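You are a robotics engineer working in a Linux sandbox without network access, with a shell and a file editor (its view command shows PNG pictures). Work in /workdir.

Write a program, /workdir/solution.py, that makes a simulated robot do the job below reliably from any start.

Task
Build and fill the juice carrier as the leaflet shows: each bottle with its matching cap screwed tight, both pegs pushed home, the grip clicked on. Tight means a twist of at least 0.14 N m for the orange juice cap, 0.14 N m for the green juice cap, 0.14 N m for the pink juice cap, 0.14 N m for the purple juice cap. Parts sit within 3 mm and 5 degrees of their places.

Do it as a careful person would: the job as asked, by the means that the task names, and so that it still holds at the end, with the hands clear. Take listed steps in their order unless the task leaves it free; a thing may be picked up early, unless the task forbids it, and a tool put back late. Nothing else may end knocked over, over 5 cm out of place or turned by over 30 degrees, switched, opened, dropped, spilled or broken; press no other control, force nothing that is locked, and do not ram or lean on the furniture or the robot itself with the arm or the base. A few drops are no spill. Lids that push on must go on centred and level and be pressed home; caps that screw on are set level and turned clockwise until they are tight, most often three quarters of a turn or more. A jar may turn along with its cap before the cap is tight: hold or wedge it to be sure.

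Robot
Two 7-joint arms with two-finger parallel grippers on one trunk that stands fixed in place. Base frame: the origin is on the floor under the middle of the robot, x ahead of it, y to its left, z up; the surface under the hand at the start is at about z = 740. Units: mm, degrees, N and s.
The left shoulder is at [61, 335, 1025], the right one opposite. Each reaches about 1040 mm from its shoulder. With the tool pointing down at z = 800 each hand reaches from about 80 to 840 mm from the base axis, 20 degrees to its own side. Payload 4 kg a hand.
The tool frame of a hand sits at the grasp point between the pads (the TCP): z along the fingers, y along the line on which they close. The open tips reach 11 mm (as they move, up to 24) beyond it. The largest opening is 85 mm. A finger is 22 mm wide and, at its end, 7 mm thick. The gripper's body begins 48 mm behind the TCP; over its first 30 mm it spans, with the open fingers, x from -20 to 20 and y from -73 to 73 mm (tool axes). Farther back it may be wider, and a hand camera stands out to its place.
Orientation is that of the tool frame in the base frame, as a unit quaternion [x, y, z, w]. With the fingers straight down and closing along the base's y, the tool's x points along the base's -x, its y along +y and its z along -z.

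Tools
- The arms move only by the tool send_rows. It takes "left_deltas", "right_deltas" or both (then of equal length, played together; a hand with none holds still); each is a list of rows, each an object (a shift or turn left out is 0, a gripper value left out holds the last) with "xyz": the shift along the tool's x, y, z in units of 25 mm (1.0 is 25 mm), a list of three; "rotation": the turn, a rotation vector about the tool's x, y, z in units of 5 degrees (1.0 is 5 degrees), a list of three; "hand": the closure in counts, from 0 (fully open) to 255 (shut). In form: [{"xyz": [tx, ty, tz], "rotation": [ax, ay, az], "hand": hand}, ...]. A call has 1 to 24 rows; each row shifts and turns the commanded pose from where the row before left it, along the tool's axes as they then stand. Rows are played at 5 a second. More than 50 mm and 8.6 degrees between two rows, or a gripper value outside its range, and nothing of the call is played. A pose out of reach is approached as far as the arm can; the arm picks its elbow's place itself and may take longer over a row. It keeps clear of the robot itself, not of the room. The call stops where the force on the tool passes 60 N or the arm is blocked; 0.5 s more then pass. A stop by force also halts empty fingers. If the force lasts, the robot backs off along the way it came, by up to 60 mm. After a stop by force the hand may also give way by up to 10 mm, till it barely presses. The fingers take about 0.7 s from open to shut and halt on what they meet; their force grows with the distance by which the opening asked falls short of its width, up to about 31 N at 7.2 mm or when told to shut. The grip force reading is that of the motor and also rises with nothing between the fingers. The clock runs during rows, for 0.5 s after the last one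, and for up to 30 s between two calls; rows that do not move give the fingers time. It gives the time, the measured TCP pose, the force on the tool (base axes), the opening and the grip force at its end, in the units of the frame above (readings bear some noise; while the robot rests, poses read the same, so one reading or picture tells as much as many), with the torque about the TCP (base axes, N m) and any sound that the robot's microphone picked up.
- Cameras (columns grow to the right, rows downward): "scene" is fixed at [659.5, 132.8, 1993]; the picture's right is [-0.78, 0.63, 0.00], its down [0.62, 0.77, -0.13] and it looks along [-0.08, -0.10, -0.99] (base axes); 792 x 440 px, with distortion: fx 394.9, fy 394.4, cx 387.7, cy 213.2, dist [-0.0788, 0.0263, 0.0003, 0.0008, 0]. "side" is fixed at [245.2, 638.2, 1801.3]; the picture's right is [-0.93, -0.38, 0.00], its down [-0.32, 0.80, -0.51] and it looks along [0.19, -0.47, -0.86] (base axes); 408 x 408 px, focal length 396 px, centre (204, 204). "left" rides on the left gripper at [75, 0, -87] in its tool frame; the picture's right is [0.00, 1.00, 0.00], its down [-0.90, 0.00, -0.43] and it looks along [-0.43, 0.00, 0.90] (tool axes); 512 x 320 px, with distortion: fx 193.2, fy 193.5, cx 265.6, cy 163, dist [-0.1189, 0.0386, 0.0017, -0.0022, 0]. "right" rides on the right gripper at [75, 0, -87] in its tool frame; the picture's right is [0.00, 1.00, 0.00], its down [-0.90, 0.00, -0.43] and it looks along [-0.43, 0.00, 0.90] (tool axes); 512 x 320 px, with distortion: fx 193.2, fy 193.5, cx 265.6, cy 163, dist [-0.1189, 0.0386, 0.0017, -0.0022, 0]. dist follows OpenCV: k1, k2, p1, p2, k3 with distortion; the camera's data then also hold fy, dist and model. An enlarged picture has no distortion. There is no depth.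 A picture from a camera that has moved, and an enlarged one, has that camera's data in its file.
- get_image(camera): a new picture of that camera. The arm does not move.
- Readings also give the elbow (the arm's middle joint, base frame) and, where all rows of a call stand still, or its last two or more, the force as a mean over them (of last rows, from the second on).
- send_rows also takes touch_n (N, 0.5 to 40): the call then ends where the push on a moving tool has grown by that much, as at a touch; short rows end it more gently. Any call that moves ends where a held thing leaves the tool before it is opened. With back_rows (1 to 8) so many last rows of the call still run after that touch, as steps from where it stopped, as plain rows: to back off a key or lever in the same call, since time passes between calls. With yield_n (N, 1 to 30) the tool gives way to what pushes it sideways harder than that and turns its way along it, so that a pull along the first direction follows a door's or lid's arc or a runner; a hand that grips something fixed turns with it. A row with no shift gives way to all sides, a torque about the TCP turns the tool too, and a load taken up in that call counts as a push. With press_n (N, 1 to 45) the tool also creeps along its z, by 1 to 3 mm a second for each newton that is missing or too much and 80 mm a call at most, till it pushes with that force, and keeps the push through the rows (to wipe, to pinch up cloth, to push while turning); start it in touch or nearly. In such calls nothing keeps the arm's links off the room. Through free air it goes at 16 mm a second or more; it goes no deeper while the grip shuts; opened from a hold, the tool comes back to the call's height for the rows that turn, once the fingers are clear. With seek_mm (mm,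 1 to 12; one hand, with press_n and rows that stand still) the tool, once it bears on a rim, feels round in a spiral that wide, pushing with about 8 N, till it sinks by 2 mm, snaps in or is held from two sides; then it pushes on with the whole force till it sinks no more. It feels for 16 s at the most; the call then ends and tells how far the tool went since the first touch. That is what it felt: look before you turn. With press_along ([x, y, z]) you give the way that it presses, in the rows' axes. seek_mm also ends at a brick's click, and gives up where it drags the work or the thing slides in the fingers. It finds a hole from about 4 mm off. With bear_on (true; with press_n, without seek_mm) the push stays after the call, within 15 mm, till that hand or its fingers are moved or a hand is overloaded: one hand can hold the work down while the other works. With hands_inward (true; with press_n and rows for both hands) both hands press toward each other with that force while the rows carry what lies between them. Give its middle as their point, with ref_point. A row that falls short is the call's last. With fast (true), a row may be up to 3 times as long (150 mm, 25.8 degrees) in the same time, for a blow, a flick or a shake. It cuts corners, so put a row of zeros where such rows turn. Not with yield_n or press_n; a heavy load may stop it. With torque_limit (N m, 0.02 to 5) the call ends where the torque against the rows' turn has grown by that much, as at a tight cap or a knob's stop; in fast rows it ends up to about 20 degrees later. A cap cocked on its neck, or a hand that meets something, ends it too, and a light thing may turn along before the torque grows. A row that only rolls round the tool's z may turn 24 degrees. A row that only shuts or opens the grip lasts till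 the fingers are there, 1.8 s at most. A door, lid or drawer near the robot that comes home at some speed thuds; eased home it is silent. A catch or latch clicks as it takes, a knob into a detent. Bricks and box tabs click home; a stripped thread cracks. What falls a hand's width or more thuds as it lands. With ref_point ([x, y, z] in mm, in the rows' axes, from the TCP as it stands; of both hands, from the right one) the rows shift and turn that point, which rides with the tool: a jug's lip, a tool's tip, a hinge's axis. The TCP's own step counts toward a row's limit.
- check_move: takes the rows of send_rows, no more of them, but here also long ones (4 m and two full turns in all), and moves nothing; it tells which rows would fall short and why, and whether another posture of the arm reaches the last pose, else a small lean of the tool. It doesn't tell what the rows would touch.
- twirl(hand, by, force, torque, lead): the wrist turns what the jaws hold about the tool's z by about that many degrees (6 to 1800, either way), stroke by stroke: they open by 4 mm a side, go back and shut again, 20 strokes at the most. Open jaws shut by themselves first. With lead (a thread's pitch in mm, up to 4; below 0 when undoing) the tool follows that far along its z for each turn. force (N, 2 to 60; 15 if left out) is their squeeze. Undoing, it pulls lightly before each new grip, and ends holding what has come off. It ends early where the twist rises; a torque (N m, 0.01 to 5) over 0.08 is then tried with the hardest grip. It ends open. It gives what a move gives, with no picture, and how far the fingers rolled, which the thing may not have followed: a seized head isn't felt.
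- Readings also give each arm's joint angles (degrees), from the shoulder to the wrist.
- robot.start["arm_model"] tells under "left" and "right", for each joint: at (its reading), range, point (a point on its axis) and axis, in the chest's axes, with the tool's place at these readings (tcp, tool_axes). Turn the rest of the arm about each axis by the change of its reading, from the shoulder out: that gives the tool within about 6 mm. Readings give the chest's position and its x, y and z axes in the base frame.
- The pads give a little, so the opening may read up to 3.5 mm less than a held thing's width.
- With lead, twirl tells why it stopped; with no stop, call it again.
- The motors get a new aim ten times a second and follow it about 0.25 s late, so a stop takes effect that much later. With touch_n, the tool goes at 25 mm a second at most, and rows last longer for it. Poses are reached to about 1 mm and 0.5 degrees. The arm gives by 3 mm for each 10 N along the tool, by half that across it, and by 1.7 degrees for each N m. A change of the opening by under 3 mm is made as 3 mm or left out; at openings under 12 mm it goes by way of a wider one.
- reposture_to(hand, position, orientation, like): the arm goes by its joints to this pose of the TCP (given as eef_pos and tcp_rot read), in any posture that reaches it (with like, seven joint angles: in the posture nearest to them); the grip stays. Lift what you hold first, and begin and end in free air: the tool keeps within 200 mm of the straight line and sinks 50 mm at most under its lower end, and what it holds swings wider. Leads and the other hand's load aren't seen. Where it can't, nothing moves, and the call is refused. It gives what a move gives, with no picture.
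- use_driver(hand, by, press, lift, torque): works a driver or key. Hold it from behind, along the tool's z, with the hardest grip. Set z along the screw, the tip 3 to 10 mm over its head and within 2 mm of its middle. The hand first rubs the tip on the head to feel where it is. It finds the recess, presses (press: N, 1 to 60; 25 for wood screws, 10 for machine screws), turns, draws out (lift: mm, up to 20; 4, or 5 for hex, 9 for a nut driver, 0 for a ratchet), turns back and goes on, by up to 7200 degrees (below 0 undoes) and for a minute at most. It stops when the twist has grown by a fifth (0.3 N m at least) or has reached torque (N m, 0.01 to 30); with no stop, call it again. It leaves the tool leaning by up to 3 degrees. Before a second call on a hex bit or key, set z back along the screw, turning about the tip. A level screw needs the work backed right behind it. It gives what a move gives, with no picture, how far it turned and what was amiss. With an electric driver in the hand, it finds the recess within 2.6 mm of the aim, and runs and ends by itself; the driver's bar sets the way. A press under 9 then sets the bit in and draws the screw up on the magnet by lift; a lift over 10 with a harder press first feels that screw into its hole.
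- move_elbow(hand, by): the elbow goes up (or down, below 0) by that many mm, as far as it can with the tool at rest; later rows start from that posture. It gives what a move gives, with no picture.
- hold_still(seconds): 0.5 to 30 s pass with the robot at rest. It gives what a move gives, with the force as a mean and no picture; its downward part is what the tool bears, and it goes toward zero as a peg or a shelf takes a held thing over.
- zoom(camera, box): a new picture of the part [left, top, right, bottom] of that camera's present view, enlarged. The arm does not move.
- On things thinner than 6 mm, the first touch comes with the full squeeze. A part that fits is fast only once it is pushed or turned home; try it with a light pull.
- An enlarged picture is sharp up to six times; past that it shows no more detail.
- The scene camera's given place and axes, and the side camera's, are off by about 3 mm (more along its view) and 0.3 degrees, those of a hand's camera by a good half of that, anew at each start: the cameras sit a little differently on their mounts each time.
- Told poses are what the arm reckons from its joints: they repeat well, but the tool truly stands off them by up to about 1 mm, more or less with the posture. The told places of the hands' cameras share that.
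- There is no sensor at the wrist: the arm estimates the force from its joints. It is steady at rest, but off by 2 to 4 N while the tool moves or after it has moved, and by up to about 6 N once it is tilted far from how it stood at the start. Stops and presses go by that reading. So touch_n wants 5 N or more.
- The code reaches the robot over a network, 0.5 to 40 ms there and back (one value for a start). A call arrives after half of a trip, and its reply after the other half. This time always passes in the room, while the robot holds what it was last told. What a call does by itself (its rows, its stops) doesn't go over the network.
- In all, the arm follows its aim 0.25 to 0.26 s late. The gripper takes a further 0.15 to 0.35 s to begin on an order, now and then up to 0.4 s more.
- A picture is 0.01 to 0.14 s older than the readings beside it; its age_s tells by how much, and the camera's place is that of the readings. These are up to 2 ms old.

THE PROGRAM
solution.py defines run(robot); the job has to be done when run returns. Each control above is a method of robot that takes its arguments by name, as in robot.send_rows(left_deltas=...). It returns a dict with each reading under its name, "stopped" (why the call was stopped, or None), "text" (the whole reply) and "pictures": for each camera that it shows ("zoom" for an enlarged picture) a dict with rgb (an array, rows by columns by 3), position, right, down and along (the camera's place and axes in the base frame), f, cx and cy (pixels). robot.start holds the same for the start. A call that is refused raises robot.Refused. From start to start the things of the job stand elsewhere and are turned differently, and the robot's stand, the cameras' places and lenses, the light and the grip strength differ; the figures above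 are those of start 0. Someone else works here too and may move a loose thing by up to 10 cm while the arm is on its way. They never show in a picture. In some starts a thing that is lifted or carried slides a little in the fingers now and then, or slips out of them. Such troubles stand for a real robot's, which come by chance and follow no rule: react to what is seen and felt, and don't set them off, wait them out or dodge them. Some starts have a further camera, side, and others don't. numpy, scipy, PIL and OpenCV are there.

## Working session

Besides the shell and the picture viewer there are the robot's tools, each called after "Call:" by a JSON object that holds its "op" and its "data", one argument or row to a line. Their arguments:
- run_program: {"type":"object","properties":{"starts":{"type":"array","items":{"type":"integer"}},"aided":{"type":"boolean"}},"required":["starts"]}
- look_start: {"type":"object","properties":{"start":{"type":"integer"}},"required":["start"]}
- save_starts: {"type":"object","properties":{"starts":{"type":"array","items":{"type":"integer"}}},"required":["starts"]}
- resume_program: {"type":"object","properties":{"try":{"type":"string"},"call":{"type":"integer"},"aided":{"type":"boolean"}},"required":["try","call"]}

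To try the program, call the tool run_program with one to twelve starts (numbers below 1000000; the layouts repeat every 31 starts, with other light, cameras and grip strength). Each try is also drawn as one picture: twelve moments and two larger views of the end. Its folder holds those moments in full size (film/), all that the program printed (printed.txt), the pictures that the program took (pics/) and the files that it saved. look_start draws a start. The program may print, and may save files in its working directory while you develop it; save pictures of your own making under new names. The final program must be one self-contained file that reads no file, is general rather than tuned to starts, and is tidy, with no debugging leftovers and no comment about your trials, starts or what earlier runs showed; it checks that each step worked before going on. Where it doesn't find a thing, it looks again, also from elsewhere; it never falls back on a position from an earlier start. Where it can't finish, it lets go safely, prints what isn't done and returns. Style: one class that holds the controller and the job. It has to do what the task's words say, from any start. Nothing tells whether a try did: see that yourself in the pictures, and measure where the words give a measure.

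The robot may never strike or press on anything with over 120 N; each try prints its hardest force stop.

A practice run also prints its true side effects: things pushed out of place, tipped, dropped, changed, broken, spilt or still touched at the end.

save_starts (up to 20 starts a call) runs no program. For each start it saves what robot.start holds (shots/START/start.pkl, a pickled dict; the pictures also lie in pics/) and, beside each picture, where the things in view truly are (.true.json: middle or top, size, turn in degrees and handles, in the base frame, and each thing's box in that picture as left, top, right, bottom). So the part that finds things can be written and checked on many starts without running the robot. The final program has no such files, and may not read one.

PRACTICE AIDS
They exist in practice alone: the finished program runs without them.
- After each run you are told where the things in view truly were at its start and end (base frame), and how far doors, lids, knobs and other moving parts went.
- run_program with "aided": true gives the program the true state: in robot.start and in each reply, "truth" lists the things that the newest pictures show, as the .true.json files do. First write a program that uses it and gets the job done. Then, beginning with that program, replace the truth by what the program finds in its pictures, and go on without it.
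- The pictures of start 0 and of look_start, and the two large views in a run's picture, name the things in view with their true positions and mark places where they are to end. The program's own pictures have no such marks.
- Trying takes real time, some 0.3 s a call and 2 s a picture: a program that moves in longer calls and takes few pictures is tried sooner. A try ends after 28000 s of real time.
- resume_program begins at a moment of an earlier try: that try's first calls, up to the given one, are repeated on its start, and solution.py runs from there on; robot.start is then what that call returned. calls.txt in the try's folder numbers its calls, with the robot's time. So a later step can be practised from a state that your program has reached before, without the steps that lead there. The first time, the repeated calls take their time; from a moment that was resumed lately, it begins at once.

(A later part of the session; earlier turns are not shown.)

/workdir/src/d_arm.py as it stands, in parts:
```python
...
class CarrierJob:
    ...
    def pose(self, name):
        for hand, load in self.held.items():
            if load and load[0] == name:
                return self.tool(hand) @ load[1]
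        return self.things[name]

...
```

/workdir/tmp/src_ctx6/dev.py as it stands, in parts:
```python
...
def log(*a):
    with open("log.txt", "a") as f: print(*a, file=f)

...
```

View /workdir/runs/035_start2/film.png

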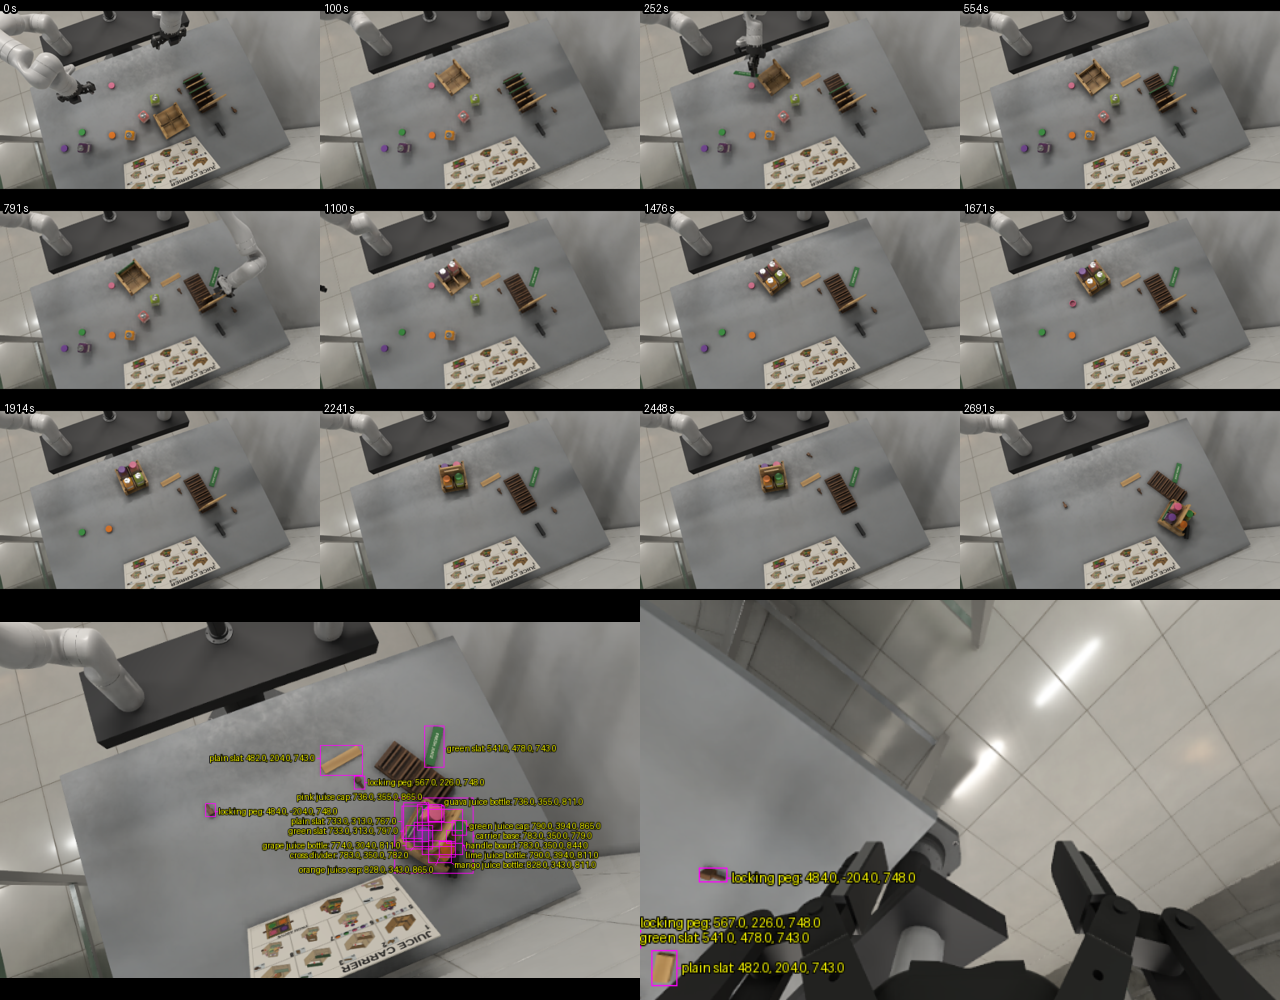

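```bash
cd /workdir && cat > dg.sh <<'EOF'
#!/bin/bash
# dg.sh run 'from regex' 'to regex': compact part of a log
awk -v a="$2" -v b="$3" '$0 ~ b && on && $0 !~ a {exit} $0 ~ a {on=1} on {print}' runs/$1/log.txt | grep -vE 'calibrate1|press \[|^  File|^    [ ~a-z]|^Traceback|^$' | sed -E 's/(top\([0-9]+\)):.*/\1/; s/; the commanded pose.*//; s/ col -1.00//; s/ real [0-9]+ cpu [0-9]+//; s/ cpu [0-9]+//; s/  +/ /g; s/([0-9]\.[0-9]{3})e\+02/\1e2/g' | cut -c1-${4:-170}
EOF
chmod +x dg.sh; ./dg.sh 035_start2 '^== handle' '^== zzz' 260
```

```text
== handle call 915 clock 2132.4
 f172 top(7)
 truth: carrier base (399, 6, 779, -101, 0); plain slat+ (338, 17, 767, -101, 0); green slat+ (338, 17, 797, -101, 0); cross divider (400, 6, 782, 169, 0); mango juice bottle (427, -32, 811, -12, 0); lime juice bottle (437, 30, 811, 168, 0); guava juice bottle
 f173 inspect1 base: sup 0.77/288 col 0.79 at [399.6 5.4 739.3] 79.2 d [ 0.1 -0. -0.3] [-0. -0. -0.2]
 take handle left [691. 338. 926. 9. -90. 96.] [ 5. 60. 0. 128. -11. -97. 89.]
 [927] reposture left [ 9. 27. 0. 142. -15. -79. 93.] [10.3, 27.2, 3.5, 141.6, -13.3, -78.5, 91.0] None []
 f174 inspect1 handle: sup 0.70/306 col 0.92 at [706.6 342.5 751.8] -84.1 d [-3.1 1.5 0.5] [-0. -0. -0.]
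 [932] shut left 20.0 [-1.3 2.2 4. ]
 DROP handle [512. 78. 857.] base [400. 5. 739.]
 [936] shut left 19.6 [-2.4 1.9 3. ]
 f175 line_up1 base: sup 0.00/0 col 0.00 at [399.6 5.4 739.3] 79.2 d [-0. -0. 0.] [-0. -0. -0.]
 f176 side_view1 base: sup 0.74/223 at [399.1 4.8 739.6] 79.2 d [-0.8 0.4 0.3] [-0. -0. 0.]
 f177 check_load2 handle: sup 0.65/537 at [400.5 4.1 885.1] -100.5 d [ 0.4 0.3 -1.4] [ 0.6 -0.4 -0.1]
 [946] lower short -0.7 [-2.4 -0.4 3.7]
 [949] lower short 0.1 [-1.7 0.1 3.9]
 [952] lower short 1.4 [-0.8 2.3 6.5]
 f178 misfit1 base: sup 0.83/163 col 0.93 at [400.8 5.7 739.4] 79.2 d [ 0.5 -1.1 0. ] [-0. 0. -0.1]
 f179 misfit1 handle: sup 0.77/186 col 0.80 at [400.9 6.6 751.6] -101.2 d [-0.9 0.3 0.3] [-0.2 0. -0.4]
== peg 1 call 955 clock 2212.5
 [959] reposture left [51. 13. 0. 84. 0. 83. 15.] [49.6, 12.2, -0.3, 84.4, 0.2, 83.2, 15.5] None []
 f180 top(10)
 truth: handle board (399, 6, 844, -101, 0)
 take peg 1 left [778. 476. 769. 6. -19. 198.] [-10. 60. 0. 64. 5. 36. -12.]
 f181 inspect1 peg 1: sup 1.00/77 col 1.00 at [786.5 476.7 739.9] 17.5 d [ 2.4 -2.1 -0.1] [ 0. -0. -0.7]
 [971] shut left 15.9 [-0.7 0.7 3.1]
 f182 check_load1 peg 1: sup 1.00/61 at [581. 551. 758.1] -29.9 d [ 1.1 -0. 0.8] [-0. -1.5 0. ]
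 [976] stopped in row 5 (left hand): TOUCH
 [976] lower short 1.2 [ 1.4 -1.2 2.3]
 f183 top(4)
 truth: locking peg+ (570, 556, 748, -30, 0)
 take peg 1 left [592. 543. 769. 14. 24. 150.] [-12. 68. 0. 49. 18. 85. 37.]
 f184 inspect1 peg 1: sup 0.98/91 col 0.98 at [579.5 551.4 739.6] -30.0 d [-1.1 1. -0.4] [-0. -0. 0.]
 [987] shut left 15.9 [1.1 2.7 1.6]
 DROP peg 1 [469. 247. 793.] base [401. 6. 739.]
 [991] shut left 0.0 [ 1.5 -1. 2.2]
!! peg 1 Setback('the peg 1 slipped out of the fingers')
== drawing back call 991 clock 2291.2
== peg 1 call 992 clock 2292.5
 f186 HUNT peg 1 at [500. 296. 760.] views 3: sup 0.50/278 col 0.95 mid [560.5 330. 764.3] up [ 0.03 -0.17 0.99]
 f187 HUNT peg 1 at [462. 239. 780.] views 3: sup 0.53/154 col 0.94 mid [525.7 303.1 759.3] up [-0.84 0.5 -0.21]
 f185 top(4)
 truth: locking peg+ (494, 306, 748, -67, 180)
 take peg 2 right [ 487. 303. 767. 9. -18. -154.] [ 61. 68. 0. 46. 15. 51. -43.]
 f188 inspect1 peg 2: sup 0.97/72 col 0.99 at [498.3 296.4 740. ] -66.6 d [ 1. 1.9 -0. ] [-0. 0. -2.4]
 [1016] shut right 38.5 [2. 0. 3.]
 DROP peg 2 [519. 279. 806.] base [401. 6. 739.]
 [1020] shut right 0.0 [2.1 0.2 0.1]
!! peg 1 Setback('the peg 2 slipped out of the fingers')
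== drawing back call 1020 clock 2358.8
== peg 1 call 1021 clock 2360.1
 f190 HUNT peg 2 at [426. 204. 760.] views 3: sup 0.95/261 col 0.97 mid [423.5 198.7 747.7] up [-0.01 -0.02 1. ]
 f191 HUNT peg 1 at [426. 204. 760.] views 3: sup 0.79/295 col 0.57 mid [423.3 198.5 747.6] up [-0. 1. 0.]
 f189 top(6)
 truth: locking peg+ (423, 199, 748, 83, 90)
 take peg 1 right [ 423. 199. 765. 0. 0. -187.] [ 56. 61. 0. 57. -0. 61. -63.]
 f192 inspect1 peg 1: sup 0.84/102 col 0.55 at [424.3 208.8 739.8] 83.6 d [-0.1 0.2 -0.2] [0. 0. 0.5]
 [1047] shut right 38.5 [-0.5 -0.9 2.3]
 f193 check_load1 peg 1: sup 0.92/73 at [329.7 250.5 759.6] -150.2 d [-0. -0.4 0.5] [-0. -0.1 0.1]
 [1052] lower short 0.6 [ 1.2 -0.1 2.5]
 f194 top(5)
 truth: locking peg+ (338, 256, 748, -150, 90)
 take peg 1 right [318. 243. 769. 14. -24. 30.] [75. 51. 0. 91. 49. 26. 92.]
 f195 inspect1 peg 1: sup 0.84/91 col 0.99 at [329.6 250.5 739.6] -149.5 d [ 0.1 -0.8 -0.4] [0. 0. 0.5]
 [1066] shut right 15.9 [ 2. -0.4 1.5]
 [1070] None ["right hand out of reach, approached as far as the arm can: row 10 (row 10: the arm would meet the robot's body; short by 0.0 mm and 3.0 degrees)"] [[113.2, 37.6, 57.1, 143.1, 62.7, -28.7, 175.1]]
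 [1071] None ["right hand out of reach, approached as far as the arm can: row 1 (row 1: the arm would meet the robot's body; short by 8.0 mm and 7.0 degrees)"] [[113.7, 37.9, 57.3, 143.4, 62.0, -28.8, 175.0]]
 [1073] None ["right hand out of reach, approached as far as the arm can: row 10 (row 10: the arm would meet the robot's body; short by 37.0 mm and 2.0 degrees)"] [[146.4, 22.0, 66.7, 116.2, -13.3, 36.8, -13.7]]
 f196 line_up1 base: sup 0.57/98 col 0.61 at [400. 3.7 739.1] 89.5 d [-2.1 0.5 -0.2] [-0. -0. 10.3]
 f197 side_view1 base: sup 0.49/367 at [403.3 2.8 738.6] 89.5 d [-0.9 -3.3 -0.5] [-0. -0. -0.]
 f198 check_load2 peg 1: sup 0.46/104 at [ 379.2 -105. 796.3] -100.8 d [-0.3 -0. -6.5] [ 0. -4.5 0. ]
 f199 line_up1 base: sup 0.57/96 col 0.76 at [400. 3.6 739.1] 89.7 d [-0.1 0. -0. ] [-0. -0. 0.2]
 f200 side_view1 base: sup 0.41/361 at [402.4 4.5 737.7] 89.7 d [ 0.9 -2.5 -1.4] [ 0. 0. -0.]
 f201 check_load2 peg 1: sup 0.45/83 at [ 398.7 -109.5 790.6] -90.6 d [ 0.8 -0. -1.7] [ 0. -0.2 -0. ]
 [1084] lower short 1.0 [ 0.4 -5. -0.3]
 f202 fit_peg1 base: sup 0.99/86 col 0.92 at [422.3 13.8 739.7] 88.2 d [ 10.4 -22.3 0.6] [-0. 0. -1.4]
 [1099] squeeze short 17.9
 f203 line_up1 base: sup 0.87/93 col 0.86 at [424.9 13.1 739.7] 87.6 d [ 0.5 -2.6 0.1] [ 0. -0. -0.6]
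 f204 side_view1 base: sup 0.76/202 at [425.3 12.1 738.9] 87.5 d [-1. -0.4 -0.8] [-0. 0. -0.]
 f205 check_load2 peg 1: sup 0.29/92 at [ 419.3 -100.8 788.7] -91.8 d [ 2.5 -0.1 0.9] [ 0. -0.2 0. ]
 [1107] lower short 1.5 [-1. -4.3 1.4]
 f206 fit_peg1 base: sup 0.98/102 col 0.84 at [425.1 19.3 739.6] 87.6 d [ 6.2 0.1 -0.2] [-0. -0. -0.]
 [1126] stopped in row 8 (left hand): the held thing left the tool
 [1128] squeeze short 2.0
== peg 2 call 1130 clock 2576.9
 f207 top(9)
 truth: carrier base (430, 13, 779, -92, 0); plain slat+ (367, 14, 767, -92, 0); green slat+ (368, 14, 797, -92, 0); cross divider (430, 12, 782, 178, 0); handle board (430, 13, 844, -92, 0); locking peg+ (427, -118, 748, 92, 90); mango juice bottle (463, -21,
 take peg 2 right [ 425. -115. 769. 20. 1. -268.] [ 17. 39. 0. 118. -50. 25. -59.]
 f208 inspect1 peg 2: sup 0.82/103 col 0.99 at [ 426.3 -107.9 739.8] 92.0 d [ 0.4 -1.1 -0.2] [ 0. 0. -0.4]
 [1145] shut right 15.9 [ 1.7 -0.3 0. ]
 f209 check_load1 peg 2: sup 0.87/61 at [ 329.5 -224.7 760.4] 150.0 d [-0. -0.1 0.1] [-0. 0.2 -0.1]
 [1150] stopped in row 5 (right hand): TOUCH
 [1150] lower short 1.1 [-0.6 -1.7 1.6]
 f210 top(6)
 truth: locking peg+ (338, -230, 748, 150, 90)
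 take peg 2 left [ 318. -218. 769. -14. -24. -30.] [75. 49. 0. 96. 55. 24. 86.]
 f211 inspect1 peg 2: sup 0.79/91 col 0.98 at [ 329.8 -225.3 739.6] 150.1 d [-0. 0.3 -0.4] [ 0. -0. 0.1]
 [1164] shut left 15.9 [0.5 1.1 3. ]
 [1168] None ['left hand out of reach, approached as far as the arm can: row 19 (row 19: joint 5, 7 at its end (1 is at the shoulder); short by 2.0 mm and 4.0 degrees)'] [[64.0, 27.1, 1.1, 142.3, 176.5, 13.4, 173.8]]
 [1171] stopped in row 15 (left hand): the force on the tool passed its limit at 74 N (the reading [] [[-12.0, 46.4, -75.3, 95.0, 38.2, 55.4, -119.7]]
!! peg 2 Setback('the left hand did not get to its goal')
== drawing back call 1171 clock 2673.5
 [1172] stopped in row 7 (left hand): the force on the tool passed its limit at 86 N (the readings [] [[10.0, 58.2, -70.6, 64.3, 39.4, 71.8, -109.2]]
!! drawing back Setback('the left hand did not get to its goal')
== drawing back call 1172 clock 2676.5
 [1173] stopped in row 7 (left hand): the force on the tool passed its limit at 85 N (the readings [] [[14.1, 61.4, -66.3, 68.5, 43.3, 61.7, -110.7]]
!! drawing back Setback('the left hand did not get to its goal')
== drawing back call 1173 clock 2678.8
 [1174] stopped in row 7 (left hand): the force on the tool passed its limit at 98 N (the readings [] [[17.1, 65.7, -65.9, 67.9, 44.3, 62.1, -110.3]]
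!! drawing back Setback('the left hand did not get to its goal')
== clearing the hands call 1174 clock 2680.7
== clearing the hands call 1176 clock 2691.3
```

```bash
cd /workdir && grep -E 'f18[35] top|f189 top' runs/035_start2/log.txt | cut -c1-250; ./dg.sh 035_start2 '^== purple bottle' '^== handle' | grep -E '^==|DROP|HUNT|!!|truth|take|stopped|None' | cut -c1-150
```

```text
  f183 top(4): lel 0.45 bab 0.83 rar 0.73 gr1 0.39 AT [564, 456, 740] 139 d20 pl1 0.26 pe1 0.81 pe2 0.85 grg 1.11
  f185 top(4): lel 0.45 bab 0.83 rar 0.72 gr1 0.38 pl1 0.26 pe2 0.81 AT [497, 297, 740] -64 d92 grg 1.11
  f189 top(6): lel 0.45 bab 0.83 rar 0.57 AT [565, 331, 740] 95 d102 gr1 0.38 AT [552, 439, 740] 139 d20 pl1 0.26 grg 1.11
== purple bottle call 379 clock 825.0
 truth: cross divider (401, 2, 782, -162, 0)
 take purple bottle right [ 680. -372. 866. -0. -0. -234.] [ -3. 51. 0. 60. 0. 69. -51.]
 DROP purple bottle [ 528. -207. 765.] base [400. 2. 739.]
!! purple bottle Setback('the purple bottle slipped out of the fingers')
== drawing back call 396 clock 860.1
== purple bottle call 397 clock 861.6
 f082 HUNT purple bottle at [ 555. -187. 760.] views 3: None
 [417] reposture right [37. 15. 0. 81. 0. 84. 15.] [36.6, 14.2, 1.0, 81.8, -0.3, 83.9, 16.0] None []
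 f083 HUNT purple bottle at [ 528. -206. 780.] views 3: sup 0.65/589 col 0.70 mid [ 559.5 -146.4 764. ] up [-0.02 1. -0.01]
 truth: grape juice bottle (559, -147, 764, 177, 90)
 take purple bottle left [ 559. -147. 770. -30. 1. 87.] [ 33. 59. 0. 71. -41. 41. 89.]
 take purple bottle right [ 555. -200. 866. 0. -0. -180.] [ 15. 38. 0. 88. 0. 54. -15.]
== pink bottle call 465 clock 1030.2
 truth: grape juice bottle (379, -38, 811, 108, 0)
 take pink bottle right [ 635. -19. 866. -0. -0. -217.] [ 29. 57. 0. 48. 0. 75. -66.]
== orange bottle call 497 clock 1088.6
 truth: guava juice bottle (360, 22, 811, -162, 0)
 take orange bottle right [ 700. -119. 865. -7. -13. -207.] [ 24. 52. 0. 61. 14. 58. -57.]
 DROP orange bottle [640. -48. 765.] base [400. 2. 740.]
!! orange bottle Setback('the orange bottle slipped out of the fingers')
== drawing back call 515 clock 1123.1
== orange bottle call 516 clock 1124.4
 f104 HUNT orange bottle at [615. -41. 760.] views 3: sup 0.48/608 col 0.66 mid [616.8 -39.1 763.2] up [-0.03 -1. -0. ]
 f105 HUNT orange bottle at [640. -48. 780.] views 3: sup 0.47/524 col 0.78 mid [608.2 -31.1 763.7] up [-0.04 1. 0.04]
 f106 HUNT orange bottle at [491. 204. 760.] views 3: sup 0.20/44 col 0.19 mid [460.4 118.2 915.8] up [-0.05 -1. -0. ]
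 f107 HUNT orange bottle at [537. 49. 760.] views 3: sup 0.40/300 col 0.79 mid [451.3 1.4 766.7] up [ 0.99 0.1 -0.11]
 truth: mango juice bottle (595, -17, 764, 44, 90); lime juice bottle (570, 74, 799, 174, 0)
 take orange bottle right [ 616. -41. 866. -0. -0. -225.] [ 28. 52. 0. 58. 0. 70. -73.]
!! orange bottle Setback('the orange bottle is not where it was')
== drawing back call 557 clock 1231.5
== orange bottle call 558 clock 1232.9
 f110 HUNT orange bottle at [615. -41. 760.] views 3: sup 0.48/606 col 0.65 mid [616.3 -40. 764.4] up [ 0.04 -1. 0.01]
 [575] reposture right [ 34. 50. 0. 21. 0. 109. 15.] [32.8, 49.9, -4.1, 21.1, 3.1, 109.2, 15.0] None []
 f111 HUNT orange bottle at [616. -41. 780.] views 3: sup 0.61/556 col 0.82 mid [593.8 -15. 763.4] up [-1. -0.01 -0.01]
 take orange bottle left [596. -18. 777. 0. -0. 134.] [33. 60. 0. 58. 0. 62. 13.]
 take orange bottle right [588. -55. 775. -22. -21. -46.] [43. 56. 0. 78. 39. 53. 65.]
 take orange bottle right [ 630. -100. 866. 0. -0. -210.] [ 22. 50. 0. 62. 0. 68. -52.]
== green bottle call 633 clock 1400.0
 truth: mango juice bottle (441, -17, 811, 18, 0)
 take green bottle left [569. 70. 866. 0. 0. 79.] [28. 45. 0. 74. 0. 62. 73.]
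 [662] stopped in row 2 (left hand): TOUCH
== purple cap call 666 clock 1459.9
 truth: lime juice bottle (421, 42, 811, -162, 0)
 take purple cap right [ 639. -493. 765. -0. 0. -270.] [-15. 56. 0. 71. 0. 53. -75.]
 DROP purple cap [341. -51. 886.] base [400. 2. 739.]
!! purple cap Setback('the purple cap slipped out of the fingers')
== drawing back call 685 clock 1502.6
== purple cap call 686 clock 1503.9
 f134 HUNT purple cap at [ 333. -187. 760.] views 3: sup 0.70/214 col 1.00 mid [ 327.6 -187.1 746.4] up [0.01 0. 1. ]
 take purple cap left [ 328. -187. 765. 0. -0. 159.] [ 63. 54. 0. 75. 0. 51. -41.]
 [717] stopped in row 4 (left hand): TOUCH
== pink cap call 726 clock 1624.6
 truth: carrier base (404, 1, 779, -76, 0); plain slat+ (344, -14, 767, -76, 0); green slat+ (344, -14, 797, -76, 0); cross divider (405, 1, 782, -166
 take pink cap left [ 391. -132. 765. -0. 0. 90.] [55. 53. 0. 78. -0. 49. 35.]
 DROP pink cap [ 363. -123. 841.] base [405. 1. 739.]
!! pink cap Setback('the pink cap slipped out of the fingers')
== drawing back call 744 clock 1660.5
== pink cap call 745 clock 1661.8
 f144 HUNT pink cap at [ 501. -157. 760.] views 3: sup 0.76/357 col 0.81 mid [ 494.3 -158. 746.6] up [-0.02 0.01 -1. ]
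 truth: pink juice cap (495, -158, 747, -99, 180)
 take pink cap left [ 486. -157. 766. -5. -45. -6.] [66. 57. 0. 92. 84. 38. 46.]
 take pink cap right [ 555. -301. 766. 45. -0. -270.] [-20. 58. 0. 89. -48. 63. -35.]
 [777] reposture left [ 49. 50. 0. 21. 0. 109. 15.] [48.0, 48.9, -2.1, 23.0, 1.6, 107.9, 14.9] None []
 take pink cap right [ 555. -175. 765. 0. -0. -210.] [ 18. 47. 0. 91. 0. 42. -48.]
 [810] stopped in row 2 (right hand): TOUCH
 [811] stopped in row 3 (right hand): TOUCH
== orange cap call 822 clock 1876.6
 truth: carrier base (401, -4, 779, -87, 0); plain slat+ (339, -8, 767, -87, 0); green slat+ (339, -8, 797, -87, 0); cross divider (401, -5, 782, -177
 take orange cap right [ 664. -219. 765. -0. -0. -180.] [ 11. 57. 0. 67. 0. 56. -11.]
 DROP orange cap [ 540. -242. 765.] base [401. -5. 739.]
!! orange cap Setback('the orange cap slipped out of the fingers')
== drawing back call 839 clock 1907.0
== orange cap call 840 clock 1908.3
 f158 HUNT orange cap at [ 626. -223. 760.] views 3: sup 0.76/214 col 0.99 mid [ 623.7 -224.7 746.4] up [0. 0. 1.]
 truth: orange juice cap (624, -224, 747, 38, 0)
 take orange cap right [ 624. -225. 765. -0. -0. -175.] [11. 53. 0. 78. 0. 49. -6.]
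 [869] stopped in row 2 (right hand): TOUCH
 [870] stopped in row 4 (right hand): TOUCH
== green cap call 880 clock 2031.0
 truth: carrier base (403, -1, 779, -92, 0); plain slat+ (341, 0, 767, -92, 0); green slat+ (341, 0, 797, -92, 0); cross divider (403, -2, 782, 178, 0
 take green cap right [ 588. -373. 765. -0. 0. -210.] [ -4. 48. 0. 89. 0. 43. -26.]
 [905] stopped in row 4 (right hand): TOUCH
```

```bash
cd /workdir && ./dg.sh 035_start4 '^== plain slat 1' '^== divider' 165 | grep -vE 'side_view|lower short|shut|misfit1 base|line_up1'
```

```text
== plain slat 1 call 42 clock 86.3
 f017 top(7)
 truth: carrier base (419, 20, 779, -72, 0)
 take plain slat 1 left [514. 259. 796. -0. 0. 85.] [ 10. 39. 0. 103. -0. 38. 86.]
 f018 inspect1 plain slat 1: sup 0.98/147 col 1.00 at [513. 262.2 752.2] -95.9 d [-3.4 -1.5 0.2] [ 0. 0. -0.6]
 DROP plain slat 1 [311. 80. 837.] base [420. 20. 740.]
!! plain slat 1 Setback('the plain slat 1 slipped out of the fingers')
== drawing back call 58 clock 114.9
== plain slat 1 call 59 clock 116.2
 f020 HUNT plain slat 1 at [353. 223. 760.] views 3: sup 0.95/537 col 0.99 mid [351.9 228. 754.7] up [-0. 0.02 1. ]
 f019 top(7)
 truth: plain slat (352, 229, 755, -88, 0)
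 take plain slat 1 right [352. 228. 778. 0. -0. -88.] [63. 59. 0. 61. 0. 60. 29.]
 f021 inspect1 plain slat 1: sup 0.98/132 col 1.00 at [352.6 228.5 740.1] 91.8 d [ 0.5 -0.8 0.1] [ 0. -0. 0.]
 f024 check_load2 plain slat 1: sup 0.81/304 at [336.9 -6.9 826.6] 107.9 d [-0. 0.4 0.1] [ 0.2 -0.1 -0.1]
 [92] stopped in row 14 (right hand): TOUCH
 f027 misfit2 plain slat 1: sup 0.94/236 col 1.00 at [361.2 1.4 752.1] 107.5 d [ 0.3 -0.4 0.1] [-0. 0.1 -0.1]
== plain slat 2 call 96 clock 190.2
 f028 top(9)
 truth: plain slat (360, 2, 767, -73, 0)
 take plain slat 2 left [579. 255. 796. -1. -5. 84.] [ 9. 42. 0. 95. 0. 38. 87.]
 f029 inspect1 plain slat 2: sup 0.66/147 col 1.00 at [582.8 256. 752.2] -95.9 d [-1. 0.1 -0. ] [ 0. -0. -0.]
 f032 check_load2 plain slat 2: sup 0.71/291 at [502.7 45.6 826.1] -72.3 d [ 0.3 -0. -0. ] [ 0.1 0.4 -0.1]
 f035 misfit2 plain slat 2: sup 0.99/227 col 1.00 at [478.9 38.9 751.3] -72.7 d [-0. -0.1 -0.2] [ 0.3 -0. -0.2]
== green slat 1 call 126 clock 247.6
 f036 top(9)
 truth: plain slat+ (478, 39, 767, -73, 0)
 take green slat 1 left [478. 267. 790. -0. -0. 84.] [ 9. 37. 0. 110. 0. 33. 87.]
 f037 inspect1 green slat 1: sup 0.84/132 col 0.99 at [478.2 267.1 752.2] -96.0 d [-0.3 -0.3 0.1] [ 0. -0. -0.1]
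 [142] None ['heard: thud'] [[50.4, 23.9, 2.5, 111.9, -1.5, 44.3, 27.8]]
 DROP green slat 1 [317. 36. 837.] base [420. 20. 740.]
!! green slat 1 Setback('the green slat 1 slipped out of the fingers')
== drawing back call 144 clock 285.5
== green slat 1 call 145 clock 286.8
 f039 HUNT green slat 1 at [292. 117. 760.] views 3: sup 0.80/614 col 0.84 mid [294.7 104.6 754.3] up [-0. -0.02 1. ]
 f038 top(7)
 truth: green slat (295, 106, 755, -77, 0)
 take green slat 1 right [295. 105. 778. -0. 0. -77.] [62. 44. 0. 95. -0. 41. 41.]
 f040 inspect1 green slat 1: sup 0.99/132 col 1.00 at [295.6 105.7 739.9] -77.2 d [-0.8 1.1 -0.1] [-0. 0. 0.1]
 [168] stopped in row 4 (right hand): the held thing left the tool
!! green slat 1 Setback('the green slat 1 slipped out of the fingers')
== drawing back call 168 clock 337.8
== green slat 1 call 169 clock 339.1
 f042 HUNT green slat 1 at [292. 117. 760.] views 3: sup 0.76/583 col 0.83 mid [294.4 104.1 754.7] up [-0. -0.03 1. ]
 f041 top(3)
 take green slat 1 right [294. 104. 778. -0. 0. -76.] [62. 44. 0. 95. -0. 40. 42.]
 f043 inspect1 green slat 1: sup 0.98/132 col 1.00 at [295.3 105.3 740. ] -76.1 d [-0.9 1.1 -0. ] [-0. 0. 0.2]
 f046 check_load2 green slat 1: sup 0.76/296 at [337.3 -6.7 827.1] -72.5 d [-0.4 0.7 -0.6] [ 0.3 -0.2 -0.1]
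 f049 misfit2 green slat 1: sup 0.83/312 col 0.76 at [360. 2.9 782.4] -72.6 d [-0.8 0.4 1. ] [-0.4 -0. -0.1]
== green slat 2 call 201 clock 413.1
 f050 top(9)
 truth: green slat (359, 3, 797, -73, 0)
 take green slat 2 left [548. 260. 790. -0. -0. 84.] [ 9. 42. 0. 96. 0. 41. 87.]
 f051 inspect1 green slat 2: sup 0.91/132 col 0.99 at [547.9 259.8 752.3] -95.9 d [-0. 0.1 0.1] [-0. -0. 0.1]
 DROP green slat 2 [531. 180. 793.] base [419. 21. 739.]
!! green slat 2 Setback('the green slat 2 slipped out of the fingers')
== drawing back call 219 clock 447.0
== green slat 2 call 220 clock 448.3
 f053 HUNT green slat 2 at [549. 179. 760.] views 3: sup 0.55/417 col 0.97 mid [545.6 218.6 761.2] up [-0.04 0.21 -0.98]
 f052 top(7)
 truth: green slat+ (554, 218, 766, -97, 96)
 take green slat 2 left [536. 172. 784. 26. -14. 87.] [37. 48. 0. 95. 40. 49. 26.]
 f054 inspect1 green slat 2: sup 0.59/124 col 0.99 at [569. 214. 746.6] 82.0 d [ -1.1 -20.3 -4.3] [ 0.1 0.3 -1.4]
!! green slat 2 Setback('the fingers missed the green slat 2')
== drawing back call 239 clock 495.8
== green slat 2 call 240 clock 497.1
 f056 HUNT green slat 2 at [540. 172. 760.] views 3: sup 0.41/438 col 0.95 mid [538.1 211.7 768.3] up [-0.27 -0.08 -0.96]
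 f057 HUNT green slat 2 at [566. 215. 780.] views 3: sup 0.37/505 col 0.77 mid [561.6 206.7 770.9] up [-0.31 0.3 -0.9 ]
 f055 top(7)
 truth: green slat+ (549, 212, 765, -102, 104); cross divider (614, 252, 782, -97, 0); handle board (653, 247, 844, -97, 0)
!! green slat 2 Setback('the green slat 2 is nowhere to be seen')
== drawing back call 284 clock 602.9
== green slat 2 call 284 clock 602.9
 f059 HUNT green slat 2 at [542. 170. 760.] views 3: sup 0.63/711 col 0.85 mid [549.1 211.8 763.9] up [-0.29 0.92 0.25]
 f058 top(2)
 take green slat 2 left [546. 167. 772. 19. 12. 81.] [26. 58. 0. 68. 13. 73. 67.]
 f060 inspect1 green slat 2: sup 0.84/177 col 0.89 at [534.8 213.8 767.4] -79.8 d [-0.1 0.4 0.1] [0.1 0.3 0.1]
 f061 check_load2 green slat 2: sup 0.69/251 at [383.2 131.6 898.9] 180.0 d [-1.1 -0.3 -0.9] [0.2 0.1 0.1]
!! green slat 2 KeyError('green slat 2')
KeyError: 'green slat 2'
!! GIVEN UP green slat 2
== drawing back call 308 clock 671.3
 f062 check_load1 green slat 2: sup 0.76/150 at [533.9 213.9 784.3] -82.3 d [-0.1 -0. 1. ] [-0. 2.2 -0.1]
 f063 check_load1 green slat 2: sup 0.00/132 at [ 505.9 -575.8 759.8] 89.7 d [-0. -0. -0.] [-0. -0. 0.]
```

```bash
cd /workdir && ./dg.sh 035_start4 '^== pink bottle' '^== orange bottle' 165 | grep -vE 'shut|misfit1 base' | head -40; ./dg.sh 035_start4 '^== orange bottle' '^== handle' 150 | grep -E '^== [a-z]+ (cap|bottle)|DROP|HUNT|!!|take|None|truth: (mango|orange|pink|green j)'; ./dg.sh 035_start4 '^== handle' '^== zzz' 200
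```

```text
== pink bottle call 397 clock 854.7
 f081 top(11)
 truth: grape juice bottle (397, -21, 811, -163, 0)
 take pink bottle left [780. 75. 865. -2. -15. 172.] [ 21. 63. 0. 36. 4. 66. -15.]
 f082 inspect1 pink bottle: sup 0.53/77 col 0.57 at [784.2 75.4 740.1] 82.3 d [ 0.5 -0.6 0.1] [-0. 0. -0.2]
 f083 line_up1 base: sup 0.78/389 col 0.89 at [419.5 20. 740.2] 107.4 d [ 0. 0.2 -0.2] [-0. -0. 0.1]
 f084 side_view1 base: sup 0.93/436 at [418.9 20.4 739. ] 107.4 d [ 0.5 0.4 -1.1] [ 0. -0.1 -0.1]
 f085 check_load2 pink bottle: sup 0.60/257 at [379.7 41.6 824.9] 17.8 d [-0.3 -0.3 1.4] [ 0.1 -0.2 -0. ]
 [425] lower short -0.1 [ 1.5 1.2 -2.4]
 [428] stopped in row 2 (left hand): TOUCH
 [428] lower short 6.9 [ 0.2 1.5 -1.7]
 [431] stopped in row 2 (left hand): TOUCH
 [431] lower short 6.4 [ 1.4 0.6 -2.2]
 [434] stopped in row 2 (left hand): TOUCH
 [434] lower short 6.7 [ 0.9 -0.1 -3.4]
 f086 line_up1 base: sup 0.80/370 col 0.91 at [417.7 22.2 740.2] 107.8 d [2.7 1. 0. ] [ 0. -0. 0.4]
 f087 side_view1 base: sup 0.96/430 at [417.2 22.5 739. ] 107.7 d [ 0.3 0.4 -1.2] [ 0. -0.1 -0.1]
 f088 check_load2 pink bottle: sup 0.56/254 at [377.3 41.4 826.6] 17.8 d [-0.1 -0. -0.3] [-0.1 -0.4 -0.1]
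 [444] lower short -0.8 [ 1.7 -0.1 -3.1]
 [446] stopped in row 14 (left hand): TOUCH
 [449] stopped in row 3 (left hand): TOUCH
 [449] lower short 7.1 [ 1.4 1.1 -2.6]
 [452] stopped in row 3 (left hand): TOUCH
 [452] lower short 7.1 [ 1.2 0.9 -2.2]
 f089 line_up1 base: sup 0.78/383 col 0.91 at [415.7 24.3 740.2] 108.2 d [ 2.5 1.3 -0. ] [ 0. -0. 0.4]
 f090 side_view1 base: sup 0.97/426 at [415.2 24.7 739. ] 108.1 d [ 0.5 0.4 -1.2] [ 0. -0.1 -0.1]
 f091 check_load2 pink bottle: sup 0.58/252 at [376.8 43.8 825.7] 17.9 d [-0.2 -0.2 0.5] [-0. -0.3 -0.1]
 [462] lower short -0.6 [ 2.2 -1.5 -1.7]
 [464] stopped in row 14 (left hand): TOUCH
 [466] stopped in row 14 (left hand): TOUCH
 [469] stopped in row 2 (left hand): TOUCH
 [469] lower short 6.4 [ 0.5 0. -2.9]
!! pink bottle Setback('the pink bottle does not go in')
== drawing back call 470 clock 982.1
 f092 check_load1 pink bottle: sup 0.53/51 at [655.8 79.2 757.2] 0.1 d [-1.6 -0.2 1.7] [ 0. -1.1 0. ]
 [477] lower short 1.4 [ 1.9 0.1 -0.9]
== pink bottle call 479 clock 999.4
 f094 HUNT pink bottle at [655. 74. 760.] views 3: sup 0.66/519 col 0.68 mid [653.1 72.8 798.9] up [ 0.01 -0.01 1. ]
 f093 top(7)
 truth: carrier base (413, 28, 779, -71, 0); plain slat (354, 7, 767, -71, 0); green slat (354, 7, 797, -71, 0); plain slat+ (472, 48, 767, -71, 0); cross divider (4
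== orange bottle call 520 clock 1076.5
 take orange bottle right [ 592. -104. 866. 0. 0. -210.] [ 24. 45. 0. 72. -0. 62. -53.]
 DROP orange bottle [563. -80. 765.] base [413. 28. 740.]
!! orange bottle Setback('the orange bottle slipped out of the fingers')
== orange bottle call 540 clock 1114.2
 f108 HUNT orange bottle at [583. -96. 760.] views 3: sup 0.68/498 col 0.71 mid [583.9 -96.2 799.7] up [ 0.01 -0.01 1. ]
 truth: mango juice bottle (584, -95, 799, -78, 0)
 take orange bottle right [584. -96. 866. 0. 0. -78.] [25. 45. 0. 73. -0. 62. 78.]
== green bottle call 575 clock 1186.7
 truth: mango juice bottle (455, 8, 811, -160, 0)
 take green bottle left [ 388. -144. 866. 0. 0. 31.] [56. 46. 0. 72. -0. 63. 93.]
== purple cap call 607 clock 1248.5
 take purple cap right [ 526. -144. 765. 0. 0. -180.] [ 22. 46. 0. 95. -0. 39. -22.]
 [624] None ['heard: thud'] [[8.2, 36.6, -44.4, 93.0, 28.2, 62.0, 55.8]]
 DROP purple cap [440. -56. 885.] base [413. 28. 740.]
!! purple cap Setback('the purple cap slipped out of the fingers')
== purple cap call 627 clock 1291.7
 f127 HUNT purple cap at [456. -73. 760.] views 3: sup 0.70/214 col 0.99 mid [453.9 -71.1 746.7] up [-0.02 -0.02 1. ]
 take purple cap left [454. -71. 765. -0. -0. 113.] [46. 52. 0. 80. -0. 48. 21.]
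== pink cap call 670 clock 1426.0
 take pink cap right [ 556. -213. 765. 0. -0. -240.] [ 14. 47. 0. 93. -0. 40. -74.]
 [688] None ['heard: thud'] [[-0.8, 45.4, -66.7, 91.4, 43.3, 72.8, -14.5]]
 DROP pink cap [436. -54. 900.] base [417. 27. 740.]
!! pink cap Setback('the pink cap slipped out of the fingers')
== pink cap call 691 clock 1463.7
 f137 HUNT pink cap at [429. -73. 760.] views 3: sup 0.62/358 col 0.86 mid [422.1 -71.4 746.8] up [-0.03 0. -1. ]
 truth: pink juice cap (422, -71, 747, -56, 180)
 take pink cap left [423. -74. 767. 29. 9. 107.] [54. 72. 0. 41. 10. 96. 18.]
 take pink cap right [ 580. -351. 766. 45. -0. -270.] [-24. 61. 0. 79. -44. 69. -38.]
!! pink cap Setback('the pink cap slipped out of the fingers')
== pink cap call 729 clock 1582.4
 f142 HUNT pink cap at [ 538. -310. 760.] views 3: sup 0.72/358 col 0.72 mid [ 531.2 -310.3 747.2] up [-0.01 -0. -1. ]
 truth: pink juice cap (531, -309, 747, -127, 180)
 take pink cap left [ 531. -302. 766. -45. 0. 90.] [ 42. 67. 0. 62. -65. 36. 99.]
 take pink cap right [ 555. -251. 766. 45. -0. -270.] [-15. 57. 0. 93. -53. 59. -35.]
 take pink cap right [ 555. -150. 765. 0. -0. -60.] [21. 48. 0. 89. 0. 43. 99.]
== orange cap call 800 clock 1779.2
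 take orange cap right [ 764. -395. 765. -0. -0. -240.] [ -5. 72. 0. 32. 0. 76. -55.]
 DROP orange cap [436. -5. 895.] base [416. 24. 740.]
!! orange cap Setback('the orange cap slipped out of the fingers')
== orange cap call 828 clock 1828.2
 f160 HUNT orange cap at [436. -5. 780.] views 3: sup 0.00/0 col 0.55 mid [457.7 -7.7 826.8] up [ 0.41 -0.29 -0.87]
 truth: orange juice cap (421, -9, 778, 113, 93)
!! orange cap Setback('the orange cap is nowhere to be seen')
== orange cap call 869 clock 1925.5
 f162 HUNT orange cap at [436. -5. 780.] views 3: sup 0.00/0 col 0.00 mid [456.5 -2.7 823.4] up [-0.31 0.32 0.9 ]
!! orange cap Setback('the orange cap is nowhere to be seen')
== orange cap call 902 clock 2014.2
 f164 HUNT orange cap at [436. -5. 780.] views 3: sup 0.00/0 col 0.47 mid [458.1 -7.8 826.6] up [ 0.42 -0.25 -0.87]
!! orange cap Setback('the orange cap is nowhere to be seen')
!! GIVEN UP orange cap
== green cap call 935 clock 2102.8
 take green cap right [ 665. -170. 765. -0. 0. -210.] [ 15. 59. 0. 64. -0. 58. -45.]
 DROP green cap [588. 37. 765.] base [416. 24. 740.]
!! green cap Setback('the green cap slipped out of the fingers')
== green cap call 948 clock 2134.8
 f168 HUNT green cap at [619. 23. 760.] views 3: sup 0.62/213 col 1.00 mid [619. 25.2 746.9] up [-0.02 0.01 1. ]
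 truth: green juice cap (619, 26, 747, 128, 0)
 take green cap left [619. 25. 765. -0. -0. 147.] [29. 60. 0. 60. -0. 60. 4.]
== handle call 990 clock 2263.8
 f175 top(7)
 truth: carrier base (411, 28, 779, -86, 0); plain slat (349, 24, 767, -86, 0); green slat (349, 24, 797, -86, 0); plain slat+ (474, 32, 767, -86, 0); cross divider (412, 28, 782, -176, 0); mango juic
 f176 inspect1 base: sup 0.79/314 col 0.72 at [411.9 27.4 740.2] 93.6 d [-0.1 -0.4 0.1] [-0. 0. -0.3]
 take handle right [ 641. 247. 927. -10. -89. -276.] [ 66. 79. 0. 45. -80. -76. -35.]
 [1002] reposture right [ 73. 61. 0. 54. -85. -81. -26.] [72.9, 60.8, -0.2, 55.4, -85.4, -80.4, -26.6] None []
 f177 inspect1 handle: sup 0.69/307 col 0.92 at [655.7 247. 752.1] -96.8 d [-1.8 0.5 -0.1] [ 0. -0. -0.4]
 [1007] shut right 20.1 [ 2.9 -1.3 -1.1]
 DROP handle [452. 63. 903.] base [412. 27. 740.]
 [1011] shut right 19.8 [ 2.1 -0.3 -2.4]
 f178 line_up1 base: sup 0.00/0 col 0.00 at [411.9 27.4 740.2] 93.6 d [ 0. -0. 0.] [ 0. -0. 0.]
 f179 side_view1 base: sup 0.73/272 at [411.6 27.2 740.4] 93.6 d [-0.2 0.3 0.3] [-0. -0. 0.]
 f180 check_load2 handle: sup 0.74/562 at [413.5 28. 884.8] -86.5 d [-0.1 0.4 -0.5] [ 0.7 -0. -0.1]
 [1021] stopped in row 6 (right hand): TOUCH
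 [1021] lower short 11.1 [ 1.3 -1.3 -0.3]
 [1024] stopped in row 2 (right hand): TOUCH
 [1024] lower short 33.2 [ 2.7 -1. -0.4]
 [1027] stopped in row 2 (right hand): TOUCH
 [1027] lower short 44.0 [ 1.8 -2. -1.8]
 f181 line_up1 base: sup 0.00/0 col 0.00 at [411.9 27.4 740.2] 93.6 d [ 0. -0. 0.] [ 0. -0. 0.]
 f182 side_view1 base: sup 0.70/274 at [411.4 27. 740.6] 93.6 d [-0.3 0.5 0.4] [-0. 0. 0.]
 f183 check_load2 handle: sup 0.77/569 at [411.1 27.4 886. ] -86.1 d [ 0. 0.1 -0.1] [-0. -0.3 0.1]
 [1037] stopped in row 6 (right hand): TOUCH
 [1037] lower short 10.9 [ 2.4 -2.5 -2. ]
 [1040] stopped in row 2 (right hand): TOUCH
 [1040] lower short 32.9 [ 1.6 -1.6 0.8]
 [1043] stopped in row 2 (right hand): TOUCH
 [1043] lower short 44.0 [ 3.8 -0.3 -1.8]
 f184 line_up1 base: sup 0.00/0 col 0.00 at [411.9 27.4 740.2] 93.6 d [ 0. -0. 0.] [ 0. -0. 0.]
 f185 side_view1 base: sup 0.71/273 at [411.9 27. 740.5] 93.6 d [-0.4 0. 0.4] [-0. 0. 0.]
 f186 check_load2 handle: sup 0.77/568 at [412.7 27.6 885.6] -85.8 d [-0.2 0.2 -0.3] [ 0.4 -0.3 0.1]
 [1053] stopped in row 6 (right hand): TOUCH
 [1053] lower short 10.6 [ 3.1 -0.9 -0.8]
 [1056] stopped in row 2 (right hand): TOUCH
 [1056] lower short 32.8 [ 3.5 -1.1 -1.9]
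 [1059] stopped in row 2 (right hand): TOUCH
 [1059] lower short 43.7 [ 2. -1. -1.8]
!! handle Setback('the handle does not go in')
== drawing back call 1060 clock 2396.0
 f187 check_load1 handle: sup 0.67/221 at [655.3 248. 773.7] -96.6 d [-0. 0.1 -0.4] [ 0.1 0.3 -0.2]
 [1067] lower short 1.2 [ 1.8 -0.2 -1.4]
== handle call 1069 clock 2413.8
 [1071] reposture right [ 48. 50. 0. 21. 0. 109. 15.] [46.6, 48.8, -2.5, 23.3, 2.0, 107.7, 14.9] None []
 f189 HUNT handle at [661. 342. 760.] views 3: sup 0.44/312 col 0.85 mid [655.4 249.3 835.9] up [0.03 0.01 1. ]
 f190 HUNT handle at [656. 247. 780.] views 3: None
 f188 top(9)
 truth: green slat+ (550, 210, 764, -101, 113); handle board (655, 249, 844, -97, 0); orange juice cap (414, -7, 777, 128, 101)
 f191 inspect1 base: sup 0.73/315 col 0.75 at [411.3 27.1 740.3] 93.9 d [-0.2 0.6 0.1] [-0. -0. 0.4]
 take handle left [658. 383. 915. -3. -90. 88.] [ -11. 63. 0. 132. 13. -105. 93.]
 [1096] reposture left [-16. 27. 0. 142. 18. -80. 87.] [-16.1, 27.2, 2.0, 141.1, 19.9, -79.0, 85.1] None []
 f192 inspect1 handle: sup 0.24/332 col 0.75 at [661. 383. 739.7] 93.8 d [ 0.4 10.7 -0.3] [0. 0. 5.3]
!! handle Setback('the handle is not where it was')
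== drawing back call 1098 clock 2500.2
== handle call 1099 clock 2501.3
 [1101] reposture left [-8. 35. 0. 50. 0. 95. 15.] [-8.4, 34.8, 1.6, 49.9, -1.0, 95.1, 16.0] None []
 f194 HUNT handle at [658. 445. 760.] views 3: None
 f195 HUNT handle at [672. 382. 780.] views 3: sup 0.84/1019 col 0.96 mid [726.7 409.5 763. ] up [ 0.01 -0.98 0.21]
 f193 top(8)
 truth: handle board (658, 413, 803, -176, 90)
 f196 inspect1 base: sup 0.73/311 col 0.75 at [411.2 27.1 740.3] 93.9 d [ 0. 0.1 -0. ] [-0. 0. 0.]
 take handle left [708. 485. 794. 12. 2. 194.] [ -8. 63. 0. 49. 13. 69. -11.]
 f197 inspect1 handle: sup 0.79/340 col 0.95 at [748.8 321.2 744.2] 13.6 d [ 0.1 -0.4 -0.4] [ 0. -0.2 0.1]
 [1126] shut left 20.1 [-0.4 -0.9 -1. ]
!! handle Refused('it found no way there; nothing moved')
== drawing back call 1130 clock 2582.6
 f198 check_load1 handle: sup 0.76/221 at [748. 319.9 764.1] 13.9 d [ 0.3 0.5 -0.2] [ 0. -0.2 -0.2]
 [1135] lower short 0.9 [0.2 0.6 1.9]
== handle call 1137 clock 2596.6
 f200 HUNT handle at [731. 390. 760.] views 3: sup 0.86/1090 col 0.97 mid [726.7 408.4 762.5] up [-0. -0.98 0.2 ]
 f199 top(6)
 truth: handle board (727, 409, 763, 14, 78); locking peg (812, 328, 748, 1, 0)
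 f201 inspect1 base: sup 0.74/312 col 0.77 at [411.5 27. 740.3] 93.9 d [-0.1 -0.2 0. ] [-0. -0. -0.]
 take handle left [708. 484. 793. 11. 3. 194.] [ -8. 63. 0. 48. 12. 70. -10.]
 f202 inspect1 handle: sup 0.82/337 col 0.95 at [748.8 320.2 744. ] 13.9 d [ 0.3 -0.1 -0.3] [ 0. -0.1 0. ]
 [1156] shut left 20.1 [0.4 0.4 0. ]
!! handle Refused('it found no way there; nothing moved')
!! GIVEN UP handle
== drawing back call 1160 clock 2651.2
 f203 check_load1 handle: sup 0.77/220 at [750.1 318.5 763.8] 13.4 d [ 0.2 0.4 -0.5] [ 0.1 0.3 -0.1]
 [1165] lower short 1.3 [-0.1 -1.4 -1.4]
== clearing the hands call 1167 clock 2665.0
== clearing the hands call 1168 clock 2670.3
```

```bash
cd /workdir && python3 -c "
import cv2,glob,numpy as np
d='runs/035_start4/'
a=cv2.imread(glob.glob(d+'f085_*.jpg')[0]); b=cv2.imread(glob.glob(d+'f082_*.jpg')[0]); c=cv2.imread(glob.glob(d+'f084_*.jpg')[0])
cv2.imwrite('tmp/a.png',cv2.resize(np.vstack([a,np.hstack([b,c])]),None,fx=0.8,fy=0.8,interpolation=cv2.INTER_AREA))"; ./dg.sh 035_start4 'take pink cap left .423' '^== pink cap call 729' 200
```

```text
 take pink cap left [423. -74. 767. 29. 9. 107.] [54. 72. 0. 41. 10. 96. 18.]
 f138 inspect1 pink cap: sup 0.59/129 col 0.91 at [422.4 -72.2 754.4] -56.8 d [-0.9 0.1 -0.4] [ 0. 0. -0.1]
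 [712] shut left 36.1 [ 1.9 -1.7 -1. ]
 f139 check_load1 pink cap: sup 0.76/112 at [ 580.6 -325.1 778.9] -90.1 d [ 0.1 -0.4 0.3] [-0. 0.1 -0. ]
 [717] lower short 2.4 [1.4 2.5 1.3]
 take pink cap right [ 580. -351. 766. 45. -0. -270.] [-24. 61. 0. 79. -44. 69. -38.]
 f140 inspect1 pink cap: sup 0.83/77 col 1.00 at [ 578.3 -327.7 759.1] -89.6 d [-1. -1.6 2.7] [-0.4 -0. -0. ]
 [726] shut right 36.5 [ 0.8 -0.9 1.1]
 [728] stopped in row 22 (right hand): the held thing left the tool
!! pink cap Setback('the pink cap slipped out of the fingers')
== drawing back call 728 clock 1581.1
```

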